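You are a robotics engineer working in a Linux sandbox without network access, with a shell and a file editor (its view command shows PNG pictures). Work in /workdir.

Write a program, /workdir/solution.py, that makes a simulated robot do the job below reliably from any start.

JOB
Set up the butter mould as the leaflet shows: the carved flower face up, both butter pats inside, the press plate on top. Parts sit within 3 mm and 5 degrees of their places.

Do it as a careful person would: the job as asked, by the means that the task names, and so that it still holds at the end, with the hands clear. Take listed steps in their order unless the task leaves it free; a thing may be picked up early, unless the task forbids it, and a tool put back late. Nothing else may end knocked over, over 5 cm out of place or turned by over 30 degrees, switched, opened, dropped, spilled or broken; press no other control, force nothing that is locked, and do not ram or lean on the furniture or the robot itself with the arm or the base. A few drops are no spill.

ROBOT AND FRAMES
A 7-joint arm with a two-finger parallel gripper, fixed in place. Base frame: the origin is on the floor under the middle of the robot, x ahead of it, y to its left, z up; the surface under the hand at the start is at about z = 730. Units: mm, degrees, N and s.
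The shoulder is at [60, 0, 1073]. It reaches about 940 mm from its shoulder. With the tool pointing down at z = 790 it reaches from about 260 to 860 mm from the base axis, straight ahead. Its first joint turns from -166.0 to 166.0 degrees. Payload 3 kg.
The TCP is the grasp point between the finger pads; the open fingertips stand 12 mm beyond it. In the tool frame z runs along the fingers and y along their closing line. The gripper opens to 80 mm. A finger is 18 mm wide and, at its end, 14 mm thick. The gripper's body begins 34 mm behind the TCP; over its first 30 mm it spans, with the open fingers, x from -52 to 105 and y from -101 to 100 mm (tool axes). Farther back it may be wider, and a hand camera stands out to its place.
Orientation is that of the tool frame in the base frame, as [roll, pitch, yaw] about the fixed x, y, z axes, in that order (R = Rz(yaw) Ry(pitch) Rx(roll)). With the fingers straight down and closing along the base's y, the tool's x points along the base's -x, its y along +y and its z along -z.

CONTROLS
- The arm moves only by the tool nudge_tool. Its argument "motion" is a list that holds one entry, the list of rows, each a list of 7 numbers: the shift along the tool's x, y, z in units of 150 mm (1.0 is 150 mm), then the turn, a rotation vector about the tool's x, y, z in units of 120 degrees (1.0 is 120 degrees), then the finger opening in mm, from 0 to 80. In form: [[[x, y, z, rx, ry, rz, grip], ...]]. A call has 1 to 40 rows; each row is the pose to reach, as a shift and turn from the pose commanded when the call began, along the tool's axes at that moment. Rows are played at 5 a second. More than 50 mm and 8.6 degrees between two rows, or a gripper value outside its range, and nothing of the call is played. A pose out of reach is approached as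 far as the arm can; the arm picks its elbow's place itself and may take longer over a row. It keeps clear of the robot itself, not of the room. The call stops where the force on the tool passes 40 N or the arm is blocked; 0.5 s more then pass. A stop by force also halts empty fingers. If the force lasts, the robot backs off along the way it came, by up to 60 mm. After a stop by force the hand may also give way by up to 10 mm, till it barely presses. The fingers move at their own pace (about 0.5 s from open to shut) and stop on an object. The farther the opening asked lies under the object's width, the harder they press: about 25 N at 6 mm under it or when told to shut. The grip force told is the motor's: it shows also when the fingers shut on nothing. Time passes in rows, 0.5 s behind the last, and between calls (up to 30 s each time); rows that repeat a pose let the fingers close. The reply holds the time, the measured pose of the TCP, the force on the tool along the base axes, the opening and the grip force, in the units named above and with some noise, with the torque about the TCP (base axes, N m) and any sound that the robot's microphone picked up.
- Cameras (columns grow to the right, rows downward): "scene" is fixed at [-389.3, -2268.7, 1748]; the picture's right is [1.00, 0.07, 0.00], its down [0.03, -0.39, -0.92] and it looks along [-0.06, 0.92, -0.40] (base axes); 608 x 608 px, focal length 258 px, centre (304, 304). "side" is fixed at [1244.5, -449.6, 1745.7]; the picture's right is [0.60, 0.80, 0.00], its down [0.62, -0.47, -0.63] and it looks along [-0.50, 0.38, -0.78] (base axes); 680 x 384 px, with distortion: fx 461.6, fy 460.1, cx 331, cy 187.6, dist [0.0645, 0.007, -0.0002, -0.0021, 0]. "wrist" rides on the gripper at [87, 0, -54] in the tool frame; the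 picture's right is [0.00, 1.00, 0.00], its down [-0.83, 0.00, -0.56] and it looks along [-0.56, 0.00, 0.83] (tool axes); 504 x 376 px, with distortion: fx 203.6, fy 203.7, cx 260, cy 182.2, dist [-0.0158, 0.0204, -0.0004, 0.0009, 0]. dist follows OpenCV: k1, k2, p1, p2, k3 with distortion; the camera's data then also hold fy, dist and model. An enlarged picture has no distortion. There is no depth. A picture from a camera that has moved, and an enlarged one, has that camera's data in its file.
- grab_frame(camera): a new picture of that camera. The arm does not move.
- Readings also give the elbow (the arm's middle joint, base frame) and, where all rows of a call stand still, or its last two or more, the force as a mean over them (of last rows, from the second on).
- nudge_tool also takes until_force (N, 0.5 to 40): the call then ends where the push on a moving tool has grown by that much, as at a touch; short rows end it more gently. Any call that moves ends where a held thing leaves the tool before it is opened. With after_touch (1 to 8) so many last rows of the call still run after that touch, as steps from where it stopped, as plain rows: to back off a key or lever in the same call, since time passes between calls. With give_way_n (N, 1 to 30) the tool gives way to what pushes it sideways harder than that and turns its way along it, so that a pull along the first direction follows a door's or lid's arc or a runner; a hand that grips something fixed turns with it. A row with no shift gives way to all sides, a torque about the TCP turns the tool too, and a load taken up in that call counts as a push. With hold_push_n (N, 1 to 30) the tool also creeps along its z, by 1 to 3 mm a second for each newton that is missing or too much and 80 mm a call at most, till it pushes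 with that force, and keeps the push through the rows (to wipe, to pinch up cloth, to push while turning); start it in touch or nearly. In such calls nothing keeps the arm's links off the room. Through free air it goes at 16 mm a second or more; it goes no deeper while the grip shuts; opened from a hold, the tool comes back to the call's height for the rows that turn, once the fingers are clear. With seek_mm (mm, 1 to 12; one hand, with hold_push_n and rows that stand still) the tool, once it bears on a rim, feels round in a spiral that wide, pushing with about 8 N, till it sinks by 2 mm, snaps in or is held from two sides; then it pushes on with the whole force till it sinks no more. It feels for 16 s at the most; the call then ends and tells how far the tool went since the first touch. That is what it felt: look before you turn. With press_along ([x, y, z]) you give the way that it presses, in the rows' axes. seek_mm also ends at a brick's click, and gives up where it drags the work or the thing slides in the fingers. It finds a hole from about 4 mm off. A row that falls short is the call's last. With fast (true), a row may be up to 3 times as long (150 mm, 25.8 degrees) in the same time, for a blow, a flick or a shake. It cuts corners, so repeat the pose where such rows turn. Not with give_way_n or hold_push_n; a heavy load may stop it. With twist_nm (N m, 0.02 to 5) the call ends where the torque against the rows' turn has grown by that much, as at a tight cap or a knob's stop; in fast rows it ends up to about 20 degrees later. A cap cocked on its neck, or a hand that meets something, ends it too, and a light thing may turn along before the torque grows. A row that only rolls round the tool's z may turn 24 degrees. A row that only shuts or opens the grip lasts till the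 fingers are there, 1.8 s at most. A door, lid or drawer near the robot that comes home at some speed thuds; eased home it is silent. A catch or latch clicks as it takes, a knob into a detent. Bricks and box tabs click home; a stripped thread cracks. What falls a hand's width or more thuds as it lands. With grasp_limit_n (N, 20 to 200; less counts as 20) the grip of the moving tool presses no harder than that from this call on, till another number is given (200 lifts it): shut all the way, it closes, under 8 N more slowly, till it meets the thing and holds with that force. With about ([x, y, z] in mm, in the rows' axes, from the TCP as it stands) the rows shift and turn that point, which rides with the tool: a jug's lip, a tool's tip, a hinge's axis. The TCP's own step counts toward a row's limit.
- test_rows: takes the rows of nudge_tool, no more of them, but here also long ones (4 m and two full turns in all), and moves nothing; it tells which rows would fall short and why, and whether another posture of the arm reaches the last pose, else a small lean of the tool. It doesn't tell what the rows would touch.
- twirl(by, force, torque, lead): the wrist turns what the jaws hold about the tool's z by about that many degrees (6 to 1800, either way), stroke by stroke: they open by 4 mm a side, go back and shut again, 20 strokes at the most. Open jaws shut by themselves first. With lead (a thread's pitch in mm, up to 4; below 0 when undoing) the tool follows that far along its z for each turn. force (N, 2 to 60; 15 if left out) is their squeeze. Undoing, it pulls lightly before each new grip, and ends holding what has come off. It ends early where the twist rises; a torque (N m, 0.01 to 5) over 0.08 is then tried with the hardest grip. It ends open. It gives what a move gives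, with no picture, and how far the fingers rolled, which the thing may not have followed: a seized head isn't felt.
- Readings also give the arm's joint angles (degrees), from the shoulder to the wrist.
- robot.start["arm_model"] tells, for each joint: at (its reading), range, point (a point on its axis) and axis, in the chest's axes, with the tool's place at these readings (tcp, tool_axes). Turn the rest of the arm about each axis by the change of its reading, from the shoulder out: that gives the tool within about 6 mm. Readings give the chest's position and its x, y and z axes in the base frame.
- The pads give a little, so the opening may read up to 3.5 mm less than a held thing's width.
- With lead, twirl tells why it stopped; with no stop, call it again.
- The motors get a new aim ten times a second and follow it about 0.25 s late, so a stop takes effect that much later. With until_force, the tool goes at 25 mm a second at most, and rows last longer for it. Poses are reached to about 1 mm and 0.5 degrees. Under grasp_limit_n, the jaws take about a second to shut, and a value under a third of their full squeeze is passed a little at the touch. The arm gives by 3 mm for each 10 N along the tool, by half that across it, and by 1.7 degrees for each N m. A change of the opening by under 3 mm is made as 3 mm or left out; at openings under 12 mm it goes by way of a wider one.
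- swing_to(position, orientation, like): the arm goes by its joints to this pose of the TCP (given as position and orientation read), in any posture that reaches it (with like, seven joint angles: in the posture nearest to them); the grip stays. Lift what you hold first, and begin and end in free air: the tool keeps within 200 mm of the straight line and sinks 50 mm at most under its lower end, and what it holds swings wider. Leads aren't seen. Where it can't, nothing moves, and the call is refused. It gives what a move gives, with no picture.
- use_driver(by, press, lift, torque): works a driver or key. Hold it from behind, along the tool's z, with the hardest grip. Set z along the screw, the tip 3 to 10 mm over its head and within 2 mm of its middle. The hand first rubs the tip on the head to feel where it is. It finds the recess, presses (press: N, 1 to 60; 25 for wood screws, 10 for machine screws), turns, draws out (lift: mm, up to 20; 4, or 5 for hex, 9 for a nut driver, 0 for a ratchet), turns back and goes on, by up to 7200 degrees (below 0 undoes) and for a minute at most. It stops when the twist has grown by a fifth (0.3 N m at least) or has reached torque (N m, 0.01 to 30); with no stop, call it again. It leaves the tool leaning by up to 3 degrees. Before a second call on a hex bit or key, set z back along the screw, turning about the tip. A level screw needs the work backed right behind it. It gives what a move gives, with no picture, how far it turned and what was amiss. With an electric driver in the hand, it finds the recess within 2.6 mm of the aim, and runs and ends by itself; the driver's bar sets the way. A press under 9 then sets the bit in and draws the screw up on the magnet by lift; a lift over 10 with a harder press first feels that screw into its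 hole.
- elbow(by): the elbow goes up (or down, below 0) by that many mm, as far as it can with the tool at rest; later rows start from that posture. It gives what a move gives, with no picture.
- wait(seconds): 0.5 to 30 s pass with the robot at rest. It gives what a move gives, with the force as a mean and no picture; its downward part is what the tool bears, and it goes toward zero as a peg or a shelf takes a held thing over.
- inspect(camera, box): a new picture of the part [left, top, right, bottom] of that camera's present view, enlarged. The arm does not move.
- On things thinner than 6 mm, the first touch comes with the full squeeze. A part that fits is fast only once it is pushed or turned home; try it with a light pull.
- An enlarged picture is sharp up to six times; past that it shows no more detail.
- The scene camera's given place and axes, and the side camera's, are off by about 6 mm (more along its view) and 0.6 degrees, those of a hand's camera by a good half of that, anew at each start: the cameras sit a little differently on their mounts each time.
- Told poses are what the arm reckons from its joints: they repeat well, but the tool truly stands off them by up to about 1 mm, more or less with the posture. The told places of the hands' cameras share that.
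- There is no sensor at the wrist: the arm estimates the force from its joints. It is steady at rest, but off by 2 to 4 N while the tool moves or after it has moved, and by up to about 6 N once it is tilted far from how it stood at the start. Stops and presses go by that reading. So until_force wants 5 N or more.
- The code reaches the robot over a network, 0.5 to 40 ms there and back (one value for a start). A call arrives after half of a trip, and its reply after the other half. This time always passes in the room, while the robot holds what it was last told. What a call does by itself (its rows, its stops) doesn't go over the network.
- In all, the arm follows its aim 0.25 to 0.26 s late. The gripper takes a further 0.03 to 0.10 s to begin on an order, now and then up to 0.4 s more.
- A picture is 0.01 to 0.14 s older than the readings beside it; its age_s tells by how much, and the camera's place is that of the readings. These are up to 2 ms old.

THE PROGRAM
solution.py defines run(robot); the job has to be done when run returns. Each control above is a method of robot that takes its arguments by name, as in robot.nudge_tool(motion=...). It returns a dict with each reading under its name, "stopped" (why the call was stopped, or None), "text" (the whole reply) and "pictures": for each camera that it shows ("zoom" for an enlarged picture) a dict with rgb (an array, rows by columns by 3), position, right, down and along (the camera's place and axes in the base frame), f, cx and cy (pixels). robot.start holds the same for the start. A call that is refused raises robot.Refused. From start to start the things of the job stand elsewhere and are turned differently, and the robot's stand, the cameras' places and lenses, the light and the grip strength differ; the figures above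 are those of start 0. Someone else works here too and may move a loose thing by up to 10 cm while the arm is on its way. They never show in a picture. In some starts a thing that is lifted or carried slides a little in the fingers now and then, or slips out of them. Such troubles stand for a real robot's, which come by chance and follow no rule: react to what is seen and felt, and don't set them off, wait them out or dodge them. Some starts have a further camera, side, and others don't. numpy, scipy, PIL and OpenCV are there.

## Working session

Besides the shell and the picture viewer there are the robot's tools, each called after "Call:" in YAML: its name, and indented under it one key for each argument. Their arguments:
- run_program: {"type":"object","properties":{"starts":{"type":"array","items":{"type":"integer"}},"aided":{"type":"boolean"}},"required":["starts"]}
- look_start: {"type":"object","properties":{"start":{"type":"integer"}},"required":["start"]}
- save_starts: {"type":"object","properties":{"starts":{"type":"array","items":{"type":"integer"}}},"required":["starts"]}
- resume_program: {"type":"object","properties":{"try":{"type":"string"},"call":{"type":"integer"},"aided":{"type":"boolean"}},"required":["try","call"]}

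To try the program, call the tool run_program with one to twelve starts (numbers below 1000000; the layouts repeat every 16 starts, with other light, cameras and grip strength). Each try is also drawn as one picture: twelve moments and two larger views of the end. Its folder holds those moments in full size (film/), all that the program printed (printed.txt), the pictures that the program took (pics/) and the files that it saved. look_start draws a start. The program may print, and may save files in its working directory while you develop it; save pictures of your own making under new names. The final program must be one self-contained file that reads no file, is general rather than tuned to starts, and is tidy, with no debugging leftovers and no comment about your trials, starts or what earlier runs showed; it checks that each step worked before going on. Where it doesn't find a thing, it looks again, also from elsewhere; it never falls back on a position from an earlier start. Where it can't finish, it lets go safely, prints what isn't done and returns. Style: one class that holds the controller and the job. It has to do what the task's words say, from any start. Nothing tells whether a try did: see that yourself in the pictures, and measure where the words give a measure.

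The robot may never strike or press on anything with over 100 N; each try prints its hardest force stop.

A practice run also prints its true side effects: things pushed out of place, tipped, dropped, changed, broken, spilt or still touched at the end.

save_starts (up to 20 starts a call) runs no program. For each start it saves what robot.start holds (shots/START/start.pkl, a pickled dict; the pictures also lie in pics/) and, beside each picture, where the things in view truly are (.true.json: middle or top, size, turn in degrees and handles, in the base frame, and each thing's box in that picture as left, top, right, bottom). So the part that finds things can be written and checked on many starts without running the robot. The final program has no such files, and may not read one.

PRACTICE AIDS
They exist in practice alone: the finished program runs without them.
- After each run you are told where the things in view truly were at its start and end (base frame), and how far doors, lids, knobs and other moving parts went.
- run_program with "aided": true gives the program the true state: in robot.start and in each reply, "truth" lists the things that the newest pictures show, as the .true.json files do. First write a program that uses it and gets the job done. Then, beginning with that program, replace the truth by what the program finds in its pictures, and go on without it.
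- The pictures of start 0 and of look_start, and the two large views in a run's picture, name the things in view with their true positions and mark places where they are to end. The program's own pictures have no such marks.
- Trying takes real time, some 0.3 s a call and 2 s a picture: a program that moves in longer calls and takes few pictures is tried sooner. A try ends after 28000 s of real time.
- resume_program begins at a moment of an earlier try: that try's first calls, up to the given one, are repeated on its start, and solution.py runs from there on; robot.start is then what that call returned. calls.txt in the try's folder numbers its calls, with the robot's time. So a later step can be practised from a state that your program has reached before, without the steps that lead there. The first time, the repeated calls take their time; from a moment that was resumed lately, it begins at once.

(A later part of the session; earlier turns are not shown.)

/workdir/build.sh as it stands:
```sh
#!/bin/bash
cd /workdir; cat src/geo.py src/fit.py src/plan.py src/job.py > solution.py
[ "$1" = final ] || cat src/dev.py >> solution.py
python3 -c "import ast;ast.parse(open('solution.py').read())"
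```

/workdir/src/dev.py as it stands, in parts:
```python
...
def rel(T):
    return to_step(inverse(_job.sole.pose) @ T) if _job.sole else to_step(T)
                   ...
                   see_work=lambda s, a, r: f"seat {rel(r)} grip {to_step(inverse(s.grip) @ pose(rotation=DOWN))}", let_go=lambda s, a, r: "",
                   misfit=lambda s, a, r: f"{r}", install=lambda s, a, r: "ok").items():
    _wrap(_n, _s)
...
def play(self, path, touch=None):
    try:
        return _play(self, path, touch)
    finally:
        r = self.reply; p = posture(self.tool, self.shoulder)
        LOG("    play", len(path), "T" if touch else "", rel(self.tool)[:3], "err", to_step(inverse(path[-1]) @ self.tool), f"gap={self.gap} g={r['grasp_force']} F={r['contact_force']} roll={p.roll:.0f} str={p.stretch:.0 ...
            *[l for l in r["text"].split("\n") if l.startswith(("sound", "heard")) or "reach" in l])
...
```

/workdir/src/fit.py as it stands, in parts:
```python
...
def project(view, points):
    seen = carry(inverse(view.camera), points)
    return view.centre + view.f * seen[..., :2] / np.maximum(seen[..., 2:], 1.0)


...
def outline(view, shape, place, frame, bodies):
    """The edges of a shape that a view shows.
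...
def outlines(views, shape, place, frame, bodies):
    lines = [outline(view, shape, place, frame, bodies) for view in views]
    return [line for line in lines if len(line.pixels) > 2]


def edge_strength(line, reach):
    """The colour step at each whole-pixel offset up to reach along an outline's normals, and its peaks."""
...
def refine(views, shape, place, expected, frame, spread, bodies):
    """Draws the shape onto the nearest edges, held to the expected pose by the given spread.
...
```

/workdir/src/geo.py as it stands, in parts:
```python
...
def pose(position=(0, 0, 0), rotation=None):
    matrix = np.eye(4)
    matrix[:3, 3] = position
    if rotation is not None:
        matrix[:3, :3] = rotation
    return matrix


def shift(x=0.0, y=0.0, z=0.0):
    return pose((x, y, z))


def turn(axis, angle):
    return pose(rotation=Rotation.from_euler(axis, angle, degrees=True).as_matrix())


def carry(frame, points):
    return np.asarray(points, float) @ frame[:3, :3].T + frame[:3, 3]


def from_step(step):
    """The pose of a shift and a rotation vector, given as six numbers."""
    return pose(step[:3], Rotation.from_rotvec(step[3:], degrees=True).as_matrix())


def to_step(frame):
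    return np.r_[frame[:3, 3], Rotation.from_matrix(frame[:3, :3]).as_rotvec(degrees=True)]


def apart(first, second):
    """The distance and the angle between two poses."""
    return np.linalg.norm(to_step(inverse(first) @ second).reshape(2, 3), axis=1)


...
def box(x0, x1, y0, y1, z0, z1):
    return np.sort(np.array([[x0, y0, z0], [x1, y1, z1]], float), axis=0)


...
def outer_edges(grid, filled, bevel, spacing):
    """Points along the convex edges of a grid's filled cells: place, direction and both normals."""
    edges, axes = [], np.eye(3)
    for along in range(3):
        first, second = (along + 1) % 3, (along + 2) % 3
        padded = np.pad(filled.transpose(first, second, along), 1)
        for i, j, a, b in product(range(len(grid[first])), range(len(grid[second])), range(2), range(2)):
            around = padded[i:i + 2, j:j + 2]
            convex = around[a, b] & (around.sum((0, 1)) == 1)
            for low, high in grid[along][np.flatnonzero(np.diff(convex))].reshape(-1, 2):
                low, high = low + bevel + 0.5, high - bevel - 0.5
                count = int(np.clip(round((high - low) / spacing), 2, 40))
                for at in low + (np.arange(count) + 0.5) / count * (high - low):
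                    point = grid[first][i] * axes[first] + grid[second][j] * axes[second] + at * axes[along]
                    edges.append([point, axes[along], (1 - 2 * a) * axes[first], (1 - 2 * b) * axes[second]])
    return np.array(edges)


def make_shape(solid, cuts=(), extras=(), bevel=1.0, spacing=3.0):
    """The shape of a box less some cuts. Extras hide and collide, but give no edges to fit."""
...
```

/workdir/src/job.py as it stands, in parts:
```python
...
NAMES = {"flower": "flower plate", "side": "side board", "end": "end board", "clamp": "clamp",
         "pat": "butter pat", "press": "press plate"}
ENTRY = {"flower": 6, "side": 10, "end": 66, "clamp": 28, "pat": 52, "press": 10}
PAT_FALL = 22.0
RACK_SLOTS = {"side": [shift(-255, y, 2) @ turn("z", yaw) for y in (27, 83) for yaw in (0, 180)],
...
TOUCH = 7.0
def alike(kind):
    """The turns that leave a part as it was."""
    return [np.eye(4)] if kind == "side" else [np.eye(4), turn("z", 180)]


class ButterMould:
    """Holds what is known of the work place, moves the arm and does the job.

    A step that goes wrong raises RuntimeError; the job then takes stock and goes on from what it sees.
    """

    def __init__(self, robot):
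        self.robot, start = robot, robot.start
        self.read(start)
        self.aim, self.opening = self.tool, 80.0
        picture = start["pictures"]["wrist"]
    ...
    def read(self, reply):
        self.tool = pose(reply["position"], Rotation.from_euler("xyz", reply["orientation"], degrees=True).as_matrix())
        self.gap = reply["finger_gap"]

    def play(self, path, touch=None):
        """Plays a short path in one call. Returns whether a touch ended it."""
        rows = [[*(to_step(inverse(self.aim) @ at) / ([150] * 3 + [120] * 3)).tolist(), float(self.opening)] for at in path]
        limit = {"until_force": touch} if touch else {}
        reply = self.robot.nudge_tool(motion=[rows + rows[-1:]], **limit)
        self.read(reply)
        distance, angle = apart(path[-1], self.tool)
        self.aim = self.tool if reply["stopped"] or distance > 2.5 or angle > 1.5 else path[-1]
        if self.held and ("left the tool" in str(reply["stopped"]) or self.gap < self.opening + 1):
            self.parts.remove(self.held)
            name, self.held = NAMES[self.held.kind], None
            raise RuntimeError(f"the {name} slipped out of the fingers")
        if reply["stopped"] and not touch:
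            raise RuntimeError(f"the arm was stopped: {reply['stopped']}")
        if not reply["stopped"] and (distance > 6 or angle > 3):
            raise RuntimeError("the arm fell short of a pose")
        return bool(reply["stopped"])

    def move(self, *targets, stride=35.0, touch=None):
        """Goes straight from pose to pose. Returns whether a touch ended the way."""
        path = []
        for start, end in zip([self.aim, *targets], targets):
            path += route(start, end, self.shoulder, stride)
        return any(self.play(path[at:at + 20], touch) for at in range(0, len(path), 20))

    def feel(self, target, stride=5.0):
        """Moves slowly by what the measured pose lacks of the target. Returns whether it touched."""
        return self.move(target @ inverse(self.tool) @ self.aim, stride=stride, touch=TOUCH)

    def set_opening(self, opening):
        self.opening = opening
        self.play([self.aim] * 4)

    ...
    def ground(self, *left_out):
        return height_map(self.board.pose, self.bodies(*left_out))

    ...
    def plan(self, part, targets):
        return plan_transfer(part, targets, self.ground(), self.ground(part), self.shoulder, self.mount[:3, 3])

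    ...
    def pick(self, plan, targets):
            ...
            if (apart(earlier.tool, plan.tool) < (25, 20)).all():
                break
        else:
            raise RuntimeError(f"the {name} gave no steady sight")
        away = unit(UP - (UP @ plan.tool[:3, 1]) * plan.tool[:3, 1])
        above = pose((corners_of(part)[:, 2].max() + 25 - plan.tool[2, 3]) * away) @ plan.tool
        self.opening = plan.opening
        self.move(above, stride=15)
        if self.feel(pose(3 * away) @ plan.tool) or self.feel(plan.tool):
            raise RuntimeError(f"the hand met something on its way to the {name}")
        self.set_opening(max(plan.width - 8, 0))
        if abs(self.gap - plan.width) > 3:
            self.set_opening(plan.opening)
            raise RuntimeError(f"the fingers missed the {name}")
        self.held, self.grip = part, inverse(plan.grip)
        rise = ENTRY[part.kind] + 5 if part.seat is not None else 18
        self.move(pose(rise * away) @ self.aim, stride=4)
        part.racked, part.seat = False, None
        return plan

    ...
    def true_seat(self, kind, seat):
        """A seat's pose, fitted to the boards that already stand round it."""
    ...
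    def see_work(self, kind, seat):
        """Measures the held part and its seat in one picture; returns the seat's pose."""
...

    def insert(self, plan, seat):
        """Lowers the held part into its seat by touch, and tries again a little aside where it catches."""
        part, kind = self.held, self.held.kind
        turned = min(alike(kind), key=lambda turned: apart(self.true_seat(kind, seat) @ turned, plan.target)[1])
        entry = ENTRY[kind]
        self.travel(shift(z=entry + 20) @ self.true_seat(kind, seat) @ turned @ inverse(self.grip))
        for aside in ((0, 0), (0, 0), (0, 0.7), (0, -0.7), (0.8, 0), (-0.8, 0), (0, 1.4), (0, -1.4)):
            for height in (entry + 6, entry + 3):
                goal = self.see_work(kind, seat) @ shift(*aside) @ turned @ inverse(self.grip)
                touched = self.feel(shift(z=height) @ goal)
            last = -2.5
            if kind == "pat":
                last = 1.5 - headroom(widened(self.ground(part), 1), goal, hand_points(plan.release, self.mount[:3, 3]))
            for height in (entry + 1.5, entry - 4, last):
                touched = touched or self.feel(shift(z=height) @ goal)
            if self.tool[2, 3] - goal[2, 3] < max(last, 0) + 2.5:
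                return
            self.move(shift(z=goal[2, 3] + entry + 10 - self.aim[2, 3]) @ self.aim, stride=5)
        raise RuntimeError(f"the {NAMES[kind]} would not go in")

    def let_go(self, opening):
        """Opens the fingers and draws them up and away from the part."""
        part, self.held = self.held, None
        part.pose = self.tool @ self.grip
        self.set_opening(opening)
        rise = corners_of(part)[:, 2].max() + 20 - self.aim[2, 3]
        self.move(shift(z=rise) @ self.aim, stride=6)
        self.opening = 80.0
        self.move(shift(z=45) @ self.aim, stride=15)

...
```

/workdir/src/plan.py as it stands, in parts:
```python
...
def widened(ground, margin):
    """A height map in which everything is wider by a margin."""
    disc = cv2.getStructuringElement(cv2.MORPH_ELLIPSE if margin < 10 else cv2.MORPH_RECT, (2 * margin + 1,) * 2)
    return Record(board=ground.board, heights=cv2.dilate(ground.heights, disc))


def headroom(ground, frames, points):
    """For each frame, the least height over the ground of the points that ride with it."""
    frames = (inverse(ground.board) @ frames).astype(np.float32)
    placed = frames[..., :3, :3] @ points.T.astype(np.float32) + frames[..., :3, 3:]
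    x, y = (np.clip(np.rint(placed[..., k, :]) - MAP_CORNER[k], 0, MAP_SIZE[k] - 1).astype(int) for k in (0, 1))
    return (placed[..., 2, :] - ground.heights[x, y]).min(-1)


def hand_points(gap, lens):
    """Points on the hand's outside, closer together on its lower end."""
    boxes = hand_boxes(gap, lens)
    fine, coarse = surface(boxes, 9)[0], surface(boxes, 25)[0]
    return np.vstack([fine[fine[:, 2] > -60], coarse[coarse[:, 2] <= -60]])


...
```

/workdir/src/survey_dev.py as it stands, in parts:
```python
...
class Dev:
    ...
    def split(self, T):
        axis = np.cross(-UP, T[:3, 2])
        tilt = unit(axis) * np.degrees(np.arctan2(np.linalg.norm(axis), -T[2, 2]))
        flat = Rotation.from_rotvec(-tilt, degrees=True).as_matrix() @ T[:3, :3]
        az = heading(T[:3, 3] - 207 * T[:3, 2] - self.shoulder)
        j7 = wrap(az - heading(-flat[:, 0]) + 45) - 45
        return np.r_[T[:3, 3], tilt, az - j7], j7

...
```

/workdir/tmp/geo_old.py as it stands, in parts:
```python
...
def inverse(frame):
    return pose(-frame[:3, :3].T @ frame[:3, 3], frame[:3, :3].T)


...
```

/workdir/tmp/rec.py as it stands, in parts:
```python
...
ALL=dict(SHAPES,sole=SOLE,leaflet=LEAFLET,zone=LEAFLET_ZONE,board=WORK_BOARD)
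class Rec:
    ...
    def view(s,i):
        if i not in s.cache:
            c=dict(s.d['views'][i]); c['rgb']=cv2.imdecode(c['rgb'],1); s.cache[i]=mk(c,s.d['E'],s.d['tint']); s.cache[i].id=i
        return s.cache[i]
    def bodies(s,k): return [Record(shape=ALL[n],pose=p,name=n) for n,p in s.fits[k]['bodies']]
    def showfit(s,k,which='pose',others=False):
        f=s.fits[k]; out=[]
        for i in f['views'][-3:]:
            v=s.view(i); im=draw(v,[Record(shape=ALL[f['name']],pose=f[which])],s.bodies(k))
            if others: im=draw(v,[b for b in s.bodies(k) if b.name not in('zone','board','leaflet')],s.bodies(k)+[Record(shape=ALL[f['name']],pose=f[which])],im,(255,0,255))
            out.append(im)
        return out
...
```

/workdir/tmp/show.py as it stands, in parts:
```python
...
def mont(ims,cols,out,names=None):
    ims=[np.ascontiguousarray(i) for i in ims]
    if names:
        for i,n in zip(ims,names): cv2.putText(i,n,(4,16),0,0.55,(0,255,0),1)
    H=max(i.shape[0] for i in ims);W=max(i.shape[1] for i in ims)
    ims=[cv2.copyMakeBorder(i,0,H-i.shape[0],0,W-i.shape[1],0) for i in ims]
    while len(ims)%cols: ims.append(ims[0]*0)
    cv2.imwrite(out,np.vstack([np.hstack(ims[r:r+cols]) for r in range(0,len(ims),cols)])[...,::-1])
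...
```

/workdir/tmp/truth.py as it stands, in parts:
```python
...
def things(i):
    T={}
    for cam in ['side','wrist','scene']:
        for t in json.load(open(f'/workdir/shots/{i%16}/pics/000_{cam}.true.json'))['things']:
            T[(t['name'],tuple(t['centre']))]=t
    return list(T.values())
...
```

```bash
cd /workdir && cat > tmp/t14.py <<'EOF'
exec(open('/workdir/tmp/rec.py').read().split("if __name__")[0])
r=Rec('011_start7')
def crop(v,bodies,P,half=38,sc=6):
    c=project(v,np.array([P]))[0]; M=np.array([[sc,0,-(c[0]-half)*sc],[0,sc,-(c[1]-half)*sc]])
    im=cv2.warpAffine(v.rgb,M,(2*half*sc,2*half*sc),flags=cv2.INTER_CUBIC)
    for b in bodies:
        if b.name in('side','clamp','end'):
            l=outline(v,b.shape,b.pose,b.pose,[o for o in bodies if o is not b])
            for a in l.pixels: cv2.circle(im,tuple(int(x) for x in M@[*a,1]),2,(0,255,0),-1)
    return im[::-1,::-1]
ims=[]
for k,xs in ((93,(84,-84)),(107,(-84,84)),(120,(-84,))):
    f=r.fits[k+1]; B=r.bodies(k+1)+[Record(shape=ALL['side'],pose=f['pose'],name='side')]; v=r.view(f['views'][0])
    for x in xs:
        ims.append(crop(v,B,carry(r.d['sole'],(x*0.9,-31,96))))
    if k==120: ims.append(crop(v,B,carry(r.d['sole'],(-80,34,96))))
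mont(ims,3,'tmp/a.png')
EOF
python3 tmp/t14.py
```

```text
(no output)
```

View /workdir/tmp/a.png

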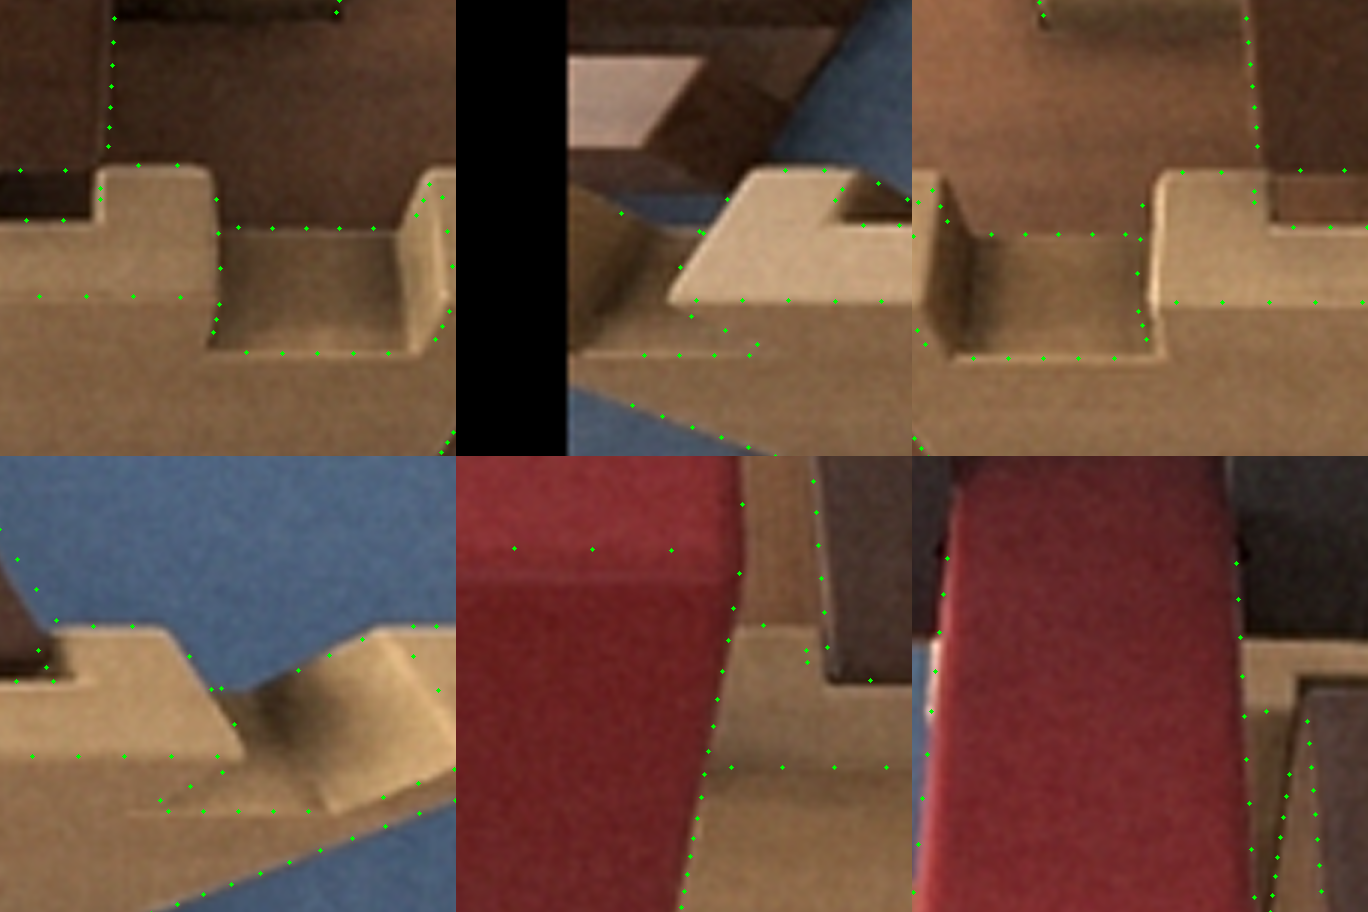

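```bash
cd /workdir && python3 - <<'EOF'
j=open('src/job.py').read()
j=j.replace('''ENTRY = {"flower": 6, "side": 10, "end": 66, "clamp": 28, "pat": 52, "press": 10}
''','''
# How each part finds its way in: the sway along and across the mould, then stations of (offset
# across, height over the seat, tilt). A tilted part enters with one end, which then guides the other.
ENTRIES = {
    "flower": ((1.2, 1.2), [(0, 9, 0), (0, 3, 0)]),
    "side": ((1.5, 1.2), [(-2.5, 16, 0), (0, 12.5, 0), (0, 6, 0)]),
    "end": ((1.5, 0), [(-1.5, 73, -6), (-1.5, 66, -6), (1.2, 65, -6), (1.2, 60, -2), (0, 57, 0)]),
    "clamp": ((1.5, 0), [(1, 42, -5), (1, 24, -5), (-1, 23, -5), (-1, 18, 0), (0, 15, 0), (0, 8, 0)]),
    "pat": ((0, 0), [(0, 57, 0), (0, 48, 0)]),
    "press": ((1.5, 1.2), [(0, 14, 0), (0, 6, 0)]),
}
''')
j=j.replace('''

class ButterMould:''','''

def way_in(kind, attempt):
    """A part's poses in its seat's frame from above the rim to just inside; they vary with the attempt."""
    sway, stations = (np.array(values, float) for values in ENTRIES[kind])
    if attempt % 2 and stations[:, 2].any():
        stations *= (-1, 1, -1)
    star = np.array([(0, 0), (1, 1), (0, 0), (-1, -1), (0, 0), (1, -1), (0, 0), (-1, 1)]) * sway * min(1 + attempt / 4, 1.8)
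    heights = np.arange(stations[0, 1], stations[-1, 1], -0.25 if sway.any() else -5)
    offsets, tilts = (np.interp(-heights, -stations[:, 1], stations[:, column]) for column in (0, 2))
    way = [shift(*star[row % 8]) @ shift(0, y, z) @ turn("x", tilt) for row, (y, z, tilt) in enumerate(zip(offsets, heights, tilts))]
    return [*way, shift(z=stations[-1, 1])]


class ButterMould:''')
j=j.replace('''        self.aim = self.tool if reply["stopped"] or distance > 2.5 or angle > 1.5 else path[-1]
''','''        trust = 1 if reply["stopped"] or distance > 2.5 or angle > 1.5 else 0.3
        self.aim = path[-1] @ from_step(trust * to_step(inverse(path[-1]) @ self.tool))
''')
a=j.index("    def feel("); b=j.index("    def set_opening")
j=j[:a]+'''    def feel(self, *targets, force=TOUCH):
        """Moves slowly until a touch. Returns whether there was one."""
        return self.move(*targets, stride=6, touch=force)

'''+j[b:]
j=j.replace("if self.feel(pose(3 * away) @ plan.tool) or self.feel(plan.tool):","if self.feel(plan.tool):")
j=j.replace("rise = ENTRY[part.kind] + 5 if part.seat is not None else 18","rise = way_in(part.kind, 0)[0][2, 3] if part.seat is not None else 18")
a=j.index("    def insert("); b=j.index("    def let_go")
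j=j[:a]+'''    def insert(self, plan, seat):
        """Works the held part into its seat and lowers it till it rests; backs out and tries anew where it catches."""
        part, kind = self.held, self.held.kind
        place = self.true_seat(kind, seat)
        turned = min(alike(kind), key=lambda turned: apart(place @ turned, plan.target)[1])
        for attempt in range(6):
            way = [at @ turned for at in way_in(kind, attempt)]
            above = shift(z=max(way[0][2, 3] + 12, 32)) @ shift(z=-way[0][2, 3]) @ way[0]
            (self.feel if attempt else self.travel)(place @ above @ inverse(self.grip))
            for at in (above, way[0]):
                self.feel(place @ at @ inverse(self.grip))
                place = self.see_work(kind, seat)
            if not self.feel(*(place @ at @ inverse(self.grip) for at in way), force=2 * TOUCH):
                place = self.see_work(kind, seat)
                if (apart(place @ way[-1], part.pose) < 2.8).all() and self.lower(place @ turned, plan.release):
                    return
            self.move(shift(z=(place @ above)[2, 3] - (self.aim @ self.grip)[2, 3]) @ self.aim, stride=4)
        raise RuntimeError(f"the {NAMES[kind]} would not go in")

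    def lower(self, place, release):
        """Lowers the held part to a place, or a pat as far as the fingers can follow. Returns whether it got there."""
        depth = (self.aim @ self.grip)[2, 3] - place[2, 3]
        if self.held.kind == "pat":
            depth = headroom(widened(self.ground(self.held), 1), self.aim, hand_points(release, self.mount[:3, 3])) - 1.5
        goal = shift(z=-depth) @ self.aim
        self.feel(goal if self.held.kind == "pat" else shift(z=-3) @ goal)
        return self.tool[2, 3] - goal[2, 3] < 2.5

'''+j[b:]
open('src/job.py','w').write(j)
f=open('src/geo.py').read()
f=f.replace("count = int(np.clip(round((high - low) / spacing), 2, 40))","count = int(np.clip(round((high - low) / spacing), 3, 40))")
open('src/geo.py','w').write(f)
d=open('src/dev.py').read()
d=d.replace('''misfit=lambda''','''lower=lambda s, a, r: f"{r} {rel(s.tool @ s.grip)}", misfit=lambda''')
d=d.replace('''r["stopped"] or "",''','''(r["stopped"] or "")[:60],''')
open('src/dev.py','w').write(d)
EOF
./build.sh
```

```text
(no output)
```

Call:
run_program:
  starts: [7,6]

```text
start 7: the program ran to its end; ended at 472 s after 236 calls; force stops 0; side effects: none; picture: runs/013_start7/film.png
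truly, at the start (base frame, mm): carved flower plate middle [755.0, -39.0, 747.0], turned -180.0 degrees; grooved side board middle [687.0, 395.0, 780.0], turned -90.0 degrees; dark end board middle [585.0, 458.0, 775.0], turned -90.0 degrees; red clamp middle [510.0, -123.0, 761.0], turned -120.0 degrees; butter pat middle [483.0, -38.0, 751.0], turned -139.0 degrees; grooved side board middle [743.0, 395.0, 780.0], turned -90.0 degrees; dark end board middle [585.0, 402.0, 775.0], turned -90.0 degrees; red clamp middle [578.0, -244.0, 761.0], turned -139.0 degrees; butter pat middle [615.0, -158.0, 761.0], turned -84.0 degrees; knobbed press plate middle [736.0, -222.0, 767.0], turned 171.0 degrees; butter mould sole middle [650.0, 140.0, 758.0], turned -90.0 degrees; blue work board middle [660.0, 140.0, 743.0], turned -90.0 degrees
truly, at the end (base frame, mm): carved flower plate middle [650.0, 141.0, 777.0], turned -90.0 degrees; grooved side board middle [684.0, 141.0, 798.0], turned 90.0 degrees; dark end board middle [649.0, 82.0, 803.0], turned -90.0 degrees; red clamp middle [650.0, 225.0, 826.0], turned -90.0 degrees; butter pat middle [483.0, -38.0, 751.0], turned -139.0 degrees; grooved side board middle [616.0, 141.0, 798.0], turned -90.0 degrees; dark end board middle [649.0, 200.0, 803.0], turned -90.0 degrees; red clamp middle [650.0, 58.0, 826.0], turned -90.0 degrees; butter pat middle [647.0, 168.0, 805.0], turned -90.0 degrees; knobbed press plate middle [736.0, -222.0, 767.0], turned 171.0 degrees; butter mould sole middle [650.0, 140.0, 758.0], turned -90.0 degrees; blue work board middle [660.0, 140.0, 743.0], turned -90.0 degrees; butter mould leaflet middle [937.0, 135.0, 863.0], turned -90.0 degrees; folded t-shirt middle [795.0, 17.0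, 580.0], turned -91.0 degrees
FAILED RuntimeError('the butter pat does not sit in its place')
seated 7 views 65 time 472 cpu 56

start 6: the program ran to its end; ended at 395 s after 198 calls; force stops 0; side effects: wj clamp1 is still touched; picture: runs/013_start6/film.png
truly, at the start (base frame, mm): carved flower plate middle [728.0, -14.0, 747.0], turned 89.0 degrees; grooved side board middle [687.0, 445.0, 780.0], turned -90.0 degrees; dark end board middle [585.0, 508.0, 775.0], turned -90.0 degrees; red clamp middle [535.0, -107.0, 761.0], turned 117.0 degrees; butter pat middle [568.0, -20.0, 761.0], turned 11.0 degrees; grooved side board middle [743.0, 445.0, 780.0], turned -90.0 degrees; dark end board middle [585.0, 452.0, 775.0], turned -90.0 degrees; red clamp middle [620.0, -142.0, 766.0], turned -2.0 degrees; butter pat middle [655.0, -30.0, 761.0], turned -90.0 degrees; knobbed press plate middle [713.0, -195.0, 767.0], turned 61.0 degrees
truly, at the end (base frame, mm): carved flower plate middle [650.0, 191.0, 777.0], turned 90.0 degrees; grooved side board middle [684.0, 191.0, 798.0], turned 90.0 degrees; dark end board middle [650.0, 251.0, 803.0], turned -90.0 degrees; red clamp middle [649.0, 275.0, 826.0], turned 90.0 degrees; butter pat middle [568.0, -20.0, 761.0], turned 11.0 degrees; grooved side board middle [616.0, 191.0, 798.0], turned -90.0 degrees; dark end board middle [650.0, 133.0, 803.0], turned -90.0 degrees; red clamp middle [654.0, 107.0, 876.0], turned 91.0 degrees; butter pat middle [655.0, -30.0, 761.0], turned -90.0 degrees; knobbed press plate middle [713.0, -195.0, 766.0], turned 61.0 degrees; butter mould sole middle [650.0, 190.0, 758.0], turned -90.0 degrees; blue work board middle [660.0, 190.0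, 743.0], turned -90.0 degrees; butter mould leaflet middle [933.0, 94.0, 863.0], turned -92.0 degrees; breakfast tray middle [485.0, -100.0, 580.0], turned -90.0 degrees; yellow hive body middle [542.0, 170.0, 484.0], turned -90.0 degrees
FAILED RuntimeError('a side board is out of place')
seated 6 views 55 time 395 cpu 50
```

```bash
cd /workdir && awk '/> install pat/{f=1} f' runs/013_start7/log.txt | grep -v "> plan" | cut -c1-165 | head -52; echo; awk '/> install clamp/{n++} n==2' runs/013_start6/log.txt | grep -v "> plan" | cut -c1-165 | head -60
```

```text
> install pat t=435
< plan pat cost=3.48 grip=[  0.   7.  45.  -0.  -0. -90.] w=49 open=73.0 rel=61 target=[ 26.47  -0.05  66.     0.     0.   180.  ]
< plan pat cost=3.22 grip=[  0.   0.  45.  -0.  -0. -90.] w=49 open=73.0 rel=61 target=[-26.53  -0.05  66.     0.     0.   180.  ]
< plan pat cost=3.47 grip=[ 0.   0.  43.5  0.   0.   0. ] w=50 open=74.0 rel=62 target=[ 26.47  -0.05  66.     0.     0.   180.  ]
< plan pat cost=3.29 grip=[  0.   0.  45.  -0.  -0. -90.] w=49 open=73.0 rel=61 target=[-26.53  -0.05  66.     0.     0.   180.  ]
> pick t=435
    play 12  [298.68 -34.36 154.18] err [ 0.28 -0.36  0.66 -0.21 -0.09  0.22] gap=79.8 g=0.1 F=[0.4, 2.4, 0.8] roll=-22 str=489 J=[-5, 19, -11, 122, 6, 40, -26] 
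    play 6 T [297.85 -34.24  96.88] err [ 0.19  0.54  0.48 -0.11 -0.09  0.22] gap=79.8 g=0.1 F=[-0.2, 1.6, 1.4] roll=-21 str=489 J=[-4, 26, -12, 121, 10, 33, -28] 
      fit#160 pat v [59] [ 298.43  -32.86   -1.44    0.13   -0.4  -174.04] d [-0.02 -0.92 -1.79  0.39 -0.02 -0.2 ] s=1.00 n=64
      fit#161 pat v [59] [ 298.5   -33.42   -0.71    0.13    0.17 -174.04] d [-0.01  0.7  -0.55  0.01  0.    0.  ] s=1.00 n=64
< plan pat cost=3.22 grip=[  0.   0.  45.  -0.  -0. -90.] w=49 open=73.0 rel=61 target=[-26.53  -0.05  66.     0.     0.   180.  ]
    play 3  [297.79 -34.08  66.28] err [ 0.45  0.66  0.01 -0.1  -0.11  0.02] gap=72.8 g=0.0 F=[0.5, 1.2, 0.7] roll=-21 str=492 J=[-4, 30, -11, 121, 11, 30, -29] 
    play 4 T [298.82 -33.13  43.88] err [-0.35 -0.42  0.41 -0.1  -0.11  0.02] gap=72.8 g=0.0 F=[0.3, 1.2, 0.5] roll=-22 str=496 J=[-5, 33, -10, 120, 12, 28, -30] 
    play 4  [298.82 -33.13  43.98] err [-0.24 -0.29  0.19 -0.07 -0.07  0.01] gap=46.3 g=14.5 F=[0.5, 1.1, 0.4] roll=-22 str=496 J=[-5, 33, -10, 120, 12, 28, -30] 
    play 5  [298.3  -33.57  61.78] err [ 0.18  0.33  0.33 -0.15 -0.05  0.01] gap=46.3 g=15.1 F=[0.0, 1.5, -1.1] roll=-22 str=493 J=[-5, 31, -10, 120, 11, 30, -29] 
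< pick gap=46.3
> insert 1 t=453
    play 19  [-27.75  -1.37 174.73] err [ 0.2   0.44  0.7  -0.12  0.18 -0.11] gap=46.3 g=14.7 F=[0.7, 1.5, -1.1] roll=16 str=528 J=[19, 22, -4, 113, 2, 45, 14] 
    play 2 T [-27.63  -1.63 157.12] err [ 0.5   0.34  0.87 -0.12  0.08 -0.11] gap=46.3 g=14.6 F=[-0.1, 1.2, 0.1] roll=16 str=526 J=[19, 24, -4, 113, 2, 43, 14] 
    play 1 T [-27.53  -1.13 157.13] err [ 0.    0.25  0.87  0.38  0.18 -0.11] gap=46.3 g=15.1 F=[0.2, 0.8, -0.2] roll=16 str=527 J=[20, 24, -4, 113, 2, 44, 15] 
> see_work pat 1 t=460
      fit#162 pat v [60] [ -26.81   -0.21  111.98    0.92    0.13 -179.75] d [-0.42 -1.06 -0.15 -0.26  0.21  0.1 ] s=0.90 n=56
      fit#163 pat v [60] [ -27.81    2.22  110.16    0.46    5.28 -179.81] d [ 0.58 -3.49 -1.96 -3.54 -0.08 -0.04] s=0.87 n=57
      fit#164 sole v [60] [ 0.12  0.28 -0.16  0.01  0.   -0.02] d [ 0.12  0.28 -0.16  0.01  0.   -0.02] s=0.94 n=66
      fit#165 side v [60] [  -0.42   34.32   19.91    0.13    0.78 -179.9 ] d [-0.3  -0.9   0.08  0.04  0.04  0.1 ] s=0.89 n=52
      fit#166 side v [60] [ -0.4  -34.46  20.21   0.29  -0.01   0.12] d [ 0.41  0.11 -0.05  0.03 -0.02  0.01] s=0.93 n=105
< see_work seat [-26.97  -0.64  44.    -0.    -0.     0.11] grip [  0.26   0.85  45.15   0.37   0.04 -90.1 ]
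    play 2 T [-27.63  -2.16 145.78] err [ 0.66  0.41  0.38  0.09 -0.17 -0.16] gap=46.3 g=15.0 F=[1.2, 0.6, -1.0] roll=16 str=525 J=[19, 25, -4, 113, 3, 42, 14] 
> see_work pat 1 t=462
      fit#167 pat v [61] [ -27.48   -0.92  100.66    0.31    0.52 -179.69] d [ 0.17 -0.25  0.03 -0.16  0.1   0.04] s=0.90 n=56
      fit#168 pat v [61] [ -27.7    -0.22  100.2     0.28    2.39 -179.7 ] d [ 0.38 -0.96 -0.43 -1.35  0.09  0.01] s=0.87 n=56
      fit#169 sole v [61] [-0.09 -0.01 -0.02  0.01 -0.01  0.01] d [-0.09 -0.01 -0.02  0.01 -0.01  0.01] s=0.93 n=102
      fit#170 side v [61] [  -0.47   34.52   19.92    0.16    0.76 -179.87] d [ 0.05 -0.2   0.02  0.01  0.02  0.03] s=0.92 n=43
      fit#171 side v [61] [ -0.36 -34.31  20.14   0.33  -0.02   0.14] d [ 0.04  0.14 -0.07  0.03 -0.01  0.02] s=0.97 n=105
< see_work seat [-27.    -0.51  44.    -0.    -0.     0.15] grip [  0.     0.98  45.12   0.58   0.08 -90.14]
    play 3 T [-27.22  -1.41 137.11] err [-0.08  0.22  0.02  0.19 -0.32 -0.15] gap=46.3 g=14.8 F=[0.9, 1.5, -1.3] roll=16 str=526 J=[19, 26, -3, 113, 3, 41, 14] 
> see_work pat 1 t=463
      fit#172 pat v [62] [ -27.56    1.54   90.32    0.16    1.97 -179.73] d [ 0.48 -1.7  -1.68 -0.93 -0.08 -0.03] s=0.99 n=57
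      fit#173 pat v [62] [ -27.53    3.46   90.17    0.33    1.47 -179.69] d [ 0.45 -3.63 -1.83 -0.61  0.02  0.01] s=0.97 n=57
      fit#174 sole v [62] [ 0.27  0.12 -0.01  0.01 -0.01  0.07] d [ 0.27  0.12 -0.01  0.01 -0.01  0.07] s=0.94 n=104
      fit#175 side v [62] [  -0.25   34.46   19.92    0.17    0.77 -179.92] d [-0.22  0.06 -0.01 -0.    0.   -0.05] s=0.84 n=36
      fit#176 side v [62] [ -0.26 -34.24  20.06   0.33  -0.03   0.21] d [ 0.1   0.08 -0.08  0.   -0.01  0.07] s=0.95 n=104
< see_work seat [-26.85  -0.49  44.    -0.    -0.     0.13] grip [ -0.41   1.92  46.84   1.25   0.88 -90.1 ]
> lower 61 t=463
    play 5 T [-26.95  -1.73 110.62] err [ 0.24 -0.35  0.39  0.13 -0.23 -0.1 ] gap=46.3 g=14.5 F=[1.4, 2.0, -0.1] roll=16 str=525 J=[19, 29, -3, 113, 3, 38, 14] 
< lower True [ -27.29    1.21   63.83    0.15    1.96 -179.8 ]
< insert held at [ -27.29    1.21   63.83    0.15    1.96 -179.8 ]
> let_go 61 t=465
    play 4  [-26.95  -1.73 110.62] err [ 0.17 -0.24  0.27  0.09  0.34 -0.07] gap=61.3 g=0.0 F=[1.1, 1.7, 1.3] roll=16 str=527 J=[19, 29, -3, 113, 3, 39, 14] 
    play 3  [-26.87  -1.56 126.52] err [-0.08 -0.27 -0.18  0.07  0.24 -0.05] gap=61.3 g=0.0 F=[1.0, 2.2, -0.8] roll=16 str=527 J=[19, 27, -3, 113, 3, 40, 14] 
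    play 3  [-26.92  -1.73 171.32] err [ 0.04 -0.19  0.07  0.05  0.17 -0.03] gap=79.9 g=0.1 F=[0.7, 1.8, -0.7] roll=16 str=529 J=[19, 23, -3, 112, 2, 46, 14] 
    play 8  [-33.02   5.84 228.33] err [-0.14  0.42 -0.5  -0.    0.2   0.15] gap=79.9 g=0.1 F=[0.5, 1.7, -0.4] roll=-31 str=544 J=[13, 19, 4, 109, -2, 52, -30] 

> install clamp t=371
< plan clamp cost=2.42 grip=[  0.   0.  52.  -0.  -0. -90.] w=16 open=40.0 rel=28 target=[ 84.   0.  60.   0.  -0. 180.]
> pick t=371
    play 20  [332.14 -32.47 155.77] err [-0.21 -0.4  -0.55  0.02  0.25  0.28] gap=79.7 g=0.0 F=[-0.6, -0.8, -0.1] roll=78 str=490 J=[40, 33, -57, 119, 39, 48, 52] 
    play 5 T [331.77 -32.4  108.47] err [ 0.29 -0.42 -0.19  0.02  0.25  0.18] gap=79.7 g=0.0 F=[-0.3, 0.2, 2.8] roll=78 str=489 J=[36, 38, -50, 119, 44, 44, 49] 
      fit#145 clamp v [53] [332.85 -32.19   1.39   0.66   0.43  88.47] d [-0.55 -0.43  0.19  0.92  0.18  0.38] s=0.93 n=112
      fit#146 clamp v [53] [333.   -32.22   1.04  -0.03  -0.2   88.47] d [-0.    0.25  0.08  0.02 -0.02 -0.  ] s=0.93 n=101
< plan clamp cost=2.42 grip=[  0.   0.  52.  -0.  -0. -90.] w=16 open=40.0 rel=28 target=[ 84.   0.  60.   0.  -0. 180.]
    play 3  [333.16 -32.96  78.17] err [-0.38 -0.59 -0.11 -0.08 -0.12  0.15] gap=39.8 g=0.0 F=[-1.2, 0.8, 0.7] roll=77 str=491 J=[33, 41, -47, 118, 46, 41, 47] 
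    play 5 T [332.94 -32.42  52.87] err [-0.07 -0.1   0.17 -0.08 -0.12  0.15] gap=39.8 g=0.1 F=[0.1, -0.9, 0.8] roll=77 str=495 J=[31, 44, -45, 117, 50, 40, 45] 
    play 4  [332.94 -32.42  52.87] err [-0.05 -0.07  0.12 -0.06 -0.08  0.11] gap=15.4 g=25.4 F=[0.3, -1.4, 0.6] roll=77 str=495 J=[31, 44, -45, 117, 50, 40, 45] 
    play 5  [332.78 -32.55  71.07] err [ 0.06 -0.15 -0.12 -0.04 -0.06  0.07] gap=15.4 g=25.5 F=[0.5, -0.5, -2.4] roll=77 str=492 J=[33, 42, -47, 118, 48, 41, 46] 
< pick gap=15.4
> insert 0 t=387
    play 20  [ 99.01   3.06 171.24] err [ 0.45 -0.08  0.54  0.06  0.15  0.09] gap=15.1 g=24.9 F=[0.4, -1.2, -0.1] roll=13 str=534 J=[44, 28, -39, 111, 23, 54, -2] 
    play 1  [ 83.31   5.01 171.8 ] err [ 0.97  0.1  -0.02  0.19  0.21 -0.21] gap=15.1 g=25.3 F=[0.1, 0.3, 0.2] roll=9 str=540 J=[44, 29, -37, 109, 22, 55, -6] 
    play 1 T [ 83.13   5.22 165.4 ] err [ 0.72  0.29  0.47  0.19  0.21 -0.21] gap=15.1 g=25.6 F=[1.4, -0.7, 0.2] roll=9 str=539 J=[44, 29, -37, 109, 22, 54, -6] 
    play 1 T [ 83.23   5.72 165.8 ] err [ 0.26  0.18  0.02 -0.21 -0.08 -0.21] gap=15.1 g=25.4 F=[0.0, -0.8, 1.1] roll=8 str=538 J=[43, 29, -36, 109, 23, 54, -6] 
> see_work clamp 0 t=395
      fit#147 clamp v [54] [  83.65    1.39  110.6    -0.22   -8.39 -178.68] d [-0.56 -0.41 -3.36  0.46  0.04  0.04] s=0.97 n=83
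      fit#148 clamp v [54] [  83.68    2.15  109.99   -0.19   -7.94 -178.68] d [-0.61 -1.22 -3.91  0.17  0.06  0.05] s=0.97 n=83
      fit#149 sole v [54] [ 0.42  1.97  0.33 -0.03  0.02 -0.06] d [ 0.42  1.97  0.33 -0.03  0.02 -0.06] s=0.69 n=77
      fit#150 side v [54] [  -1.59   31.91   19.94    0.09    0.8  -179.95] d [ 0.6   2.35 -0.33 -0.17  0.03 -0.01] s=0.99 n=90
      fit#151 side v [54] [  0.88 -32.56  20.11   0.    -0.13  -0.04] d [ 0.65  0.67  0.07 -0.02  0.04 -0.22] s=0.50 n=117
! see_work: RuntimeError('a side board is out of place')
! insert: RuntimeError('a side board is out of place')
! install: RuntimeError('a side board is out of place')
Traceback (most recent call last):
  File "solution.py", line 1181, in run
    _job.work()
    ~~~~~~~~~^^
  File "solution.py", line 1108, in work
    self.install(kind)
    ~~~~~~~~~~~~^^^^^^
  File "solution.py", line 1140, in g
    r = f(self, *a, **k)
  File "solution.py", line 1089, in install
    self.insert(plan, seat)
    ~~~~~~~~~~~^^^^^^^^^^^^
  File "solution.py", line 1140, in g
    r = f(self, *a, **k)
  File "solution.py", line 1051, in insert
    place = self.see_work(kind, seat)
  File "solution.py", line 1140, in g
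    r = f(self, *a, **k)
  File "solution.py", line 1037, in see_work
    raise RuntimeError("a side board is out of place")
RuntimeError: a side board is out of place
```

```bash
cd /workdir && python3 - <<'EOF'
exec(open('/workdir/tmp/rec.py').read().split("if __name__")[0])
a=Rec('013_start6'); b=Rec('013_start7')
ims=a.showfit(149,'pose',True)+a.showfit(149,'expected')+b.showfit(167)+b.showfit(172)
mont([cv2.resize(i[::-1,::-1],None,fx=1.4,fy=1.4,interpolation=cv2.INTER_CUBIC) for i in ims],2,'tmp/a.png')
print(a.d['views'][54]['age_s'], [ (t['name'],t['size']) for t in things(7) if 'pat' in t['name']])
EOF
awk '/> install pat/{f=1} f' runs/013_start7/log.txt | grep -v "> plan" | cut -c1-165 | sed -n 53,60p; grep "fit.* sole" runs/013_start6/log.txt | tail -22 | cut -c1-150
```

```text
0.03 [('butter pat', [49.0, 50.0, 42.0]), ('butter pat', [49.0, 50.0, 42.0])]
      fit#177 sole v [64] [-0.48 -0.17  0.11 -0.01  0.    0.01] d [-0.48 -0.17  0.11 -0.01  0.    0.01] s=0.97 n=83
      fit#178 pat v [63, 64] [ -27.48   -3.17   42.94   -0.84    1.45 -179.93] d [ 0.71  4.59 -0.85  0.33 -0.64 -0.13] s=0.86 n=81
> misfit 1 t=472
< misfit [3.75 1.07]
! install: RuntimeError('the butter pat does not sit in its place')
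Traceback (most recent call last):
  File "solution.py", line 1181, in run
    _job.work()
```

View /workdir/tmp/a.png

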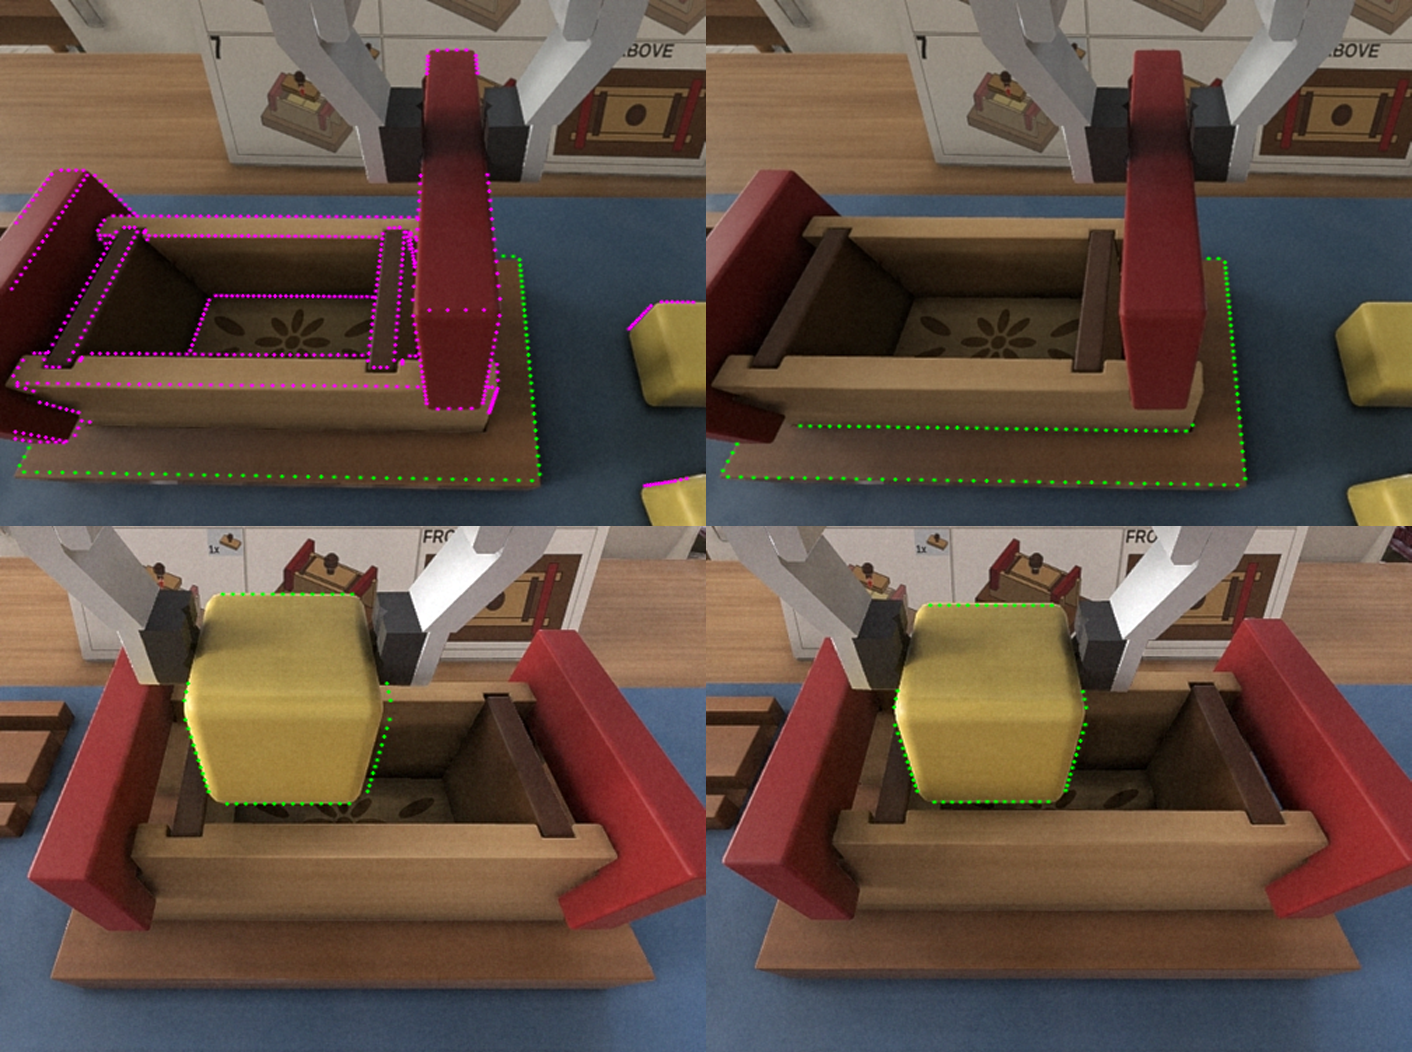

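```bash
cd /workdir && python3 - <<'EOF'
exec(open('/workdir/tmp/rec.py').read().split("if __name__")[0])
b=Rec('013_start7')
ims=[b.view(i).rgb for i in (59,60,63,64)]
mont([cv2.resize(i[::-1,::-1],None,fx=1.4,fy=1.4,interpolation=cv2.INTER_CUBIC) for i in ims],2,'tmp/a.png')
EOF
cat > tmp/t15.py <<'EOF'
exec(open('/workdir/tmp/rec.py').read().split("if __name__")[0])
b=Rec('013_start7')
ks=[k for k,f in enumerate(b.fits) if f['name']=='pat' and f['support']>.85 and len(f['views'])>3]
seen=[]
for k in ks[::-1]:
    if all(apart(b.fits[k]['pose'],b.fits[j]['pose'])[0]>30 for j in seen): seen.append(k)
for bev in (3.5,5,6.5,8):
  for sh in (0,1):
    S=make_shape(box(-24.5+sh/2,24.5-sh/2,-25+sh/2,25-sh/2,sh/2,42-sh/2),bevel=bev); out=[]
    for k in seen+[160,162,167]:
        f=b.fits[k]; V=[b.view(i) for i in f['views']]
        r=fit(V,S,f['pose'],(3,3,3,1,1,2),b.bodies(k)); r=refine(V,S,r.pose,f['pose'],f['pose'],np.array((5,5,5,1,1,2.)),b.bodies(k))
        res=[]
        for l in outlines(V,S,r.pose,r.pose,b.bodies(k)):
            st,pk=edge_strength(l,6); at=(pk*np.sqrt(st)*np.exp(-.5*(np.arange(-6,7)/3)**2)).argmax(1)-6; res+=list(at/l.scale)
        out.append(f"{to_step(inverse(b.d['sole'])@r.pose)[:3]} m={np.mean(res):.2f} r={np.mean(np.abs(res)):.2f}")
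    print(bev,sh,*out)
EOF
python3 tmp/t15.py
```

```text
3.5 0 [ 179.24 -167.11  -10.37] m=-0.52 r=0.61 [298.62 -34.4    0.71] m=-0.16 r=0.43 [298.56 -33.36  -1.47] m=-0.04 r=0.04 [-26.52  -0.26 111.96] m=-0.22 r=0.40 [-28.02   0.56  99.73] m=-0.02 r=0.43
3.5 1 [ 179.09 -166.47   -9.06] m=0.16 r=0.47 [298.71 -34.62   1.3 ] m=0.35 r=0.55 [298.71 -34.89   1.23] m=-0.02 r=0.08 [-26.86  -1.61 113.33] m=-0.26 r=0.51 [-28.1   -0.51 101.02] m=0.16 r=0.46
5 0 [ 179.03 -166.66   -9.36] m=0.01 r=0.50 [298.71 -34.46   1.1 ] m=-0.00 r=0.29 [298.63 -34.16   0.22] m=0.00 r=0.00 [-26.5   -1.76 113.43] m=-0.12 r=0.33 [-27.05  -2.21 101.94] m=-0.32 r=0.48
5 1 [ 178.74 -165.54   -8.02] m=0.50 r=0.57 [298.78 -34.94   1.91] m=0.79 r=0.80 [298.83 -36.03   3.09] m=0.00 r=0.00 [-26.52  -3.61 115.15] m=-0.13 r=0.34 [-28.1   -0.87 101.97] m=0.43 r=0.57
6.5 0 [ 178.87 -166.12   -8.49] m=0.31 r=0.52 [298.87 -34.68   1.5 ] m=0.37 r=0.66 [298.75 -35.31   2.09] m=0.00 r=0.02 [-28.56  -3.27 114.78] m=-0.06 r=0.32 [-27.04  -3.69 103.32] m=-0.05 r=0.42
6.5 1 [ 178.81 -165.36   -6.93] m=0.87 r=0.93 [298.85 -35.22   3.42] m=0.99 r=1.12 [298.94 -37.16   4.94] m=0.04 r=0.07 [-27.64  -1.58 114.72] m=0.20 r=0.44 [-27.53  -4.41 104.38] m=-0.04 r=0.56
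8 0 [ 178.72 -165.7    -7.58] m=0.83 r=0.86 [299.04 -35.08   2.54] m=0.66 r=0.88 [298.87 -36.43   3.98] m=0.05 r=0.22 [-26.41  -4.77 116.26] m=0.06 r=0.25 [-26.62  -5.97 105.37] m=0.13 r=0.31
8 1 [ 179.19 -165.29   -5.45] m=1.39 r=1.47 [298.87 -35.06   5.83] m=1.23 r=1.58 [297.18 -31.95   0.56] m=0.04 r=0.27 [-27.6   -2.77 115.94] m=0.02 r=0.30 [-30.13   1.26 101.97] m=-0.08 r=0.23
```

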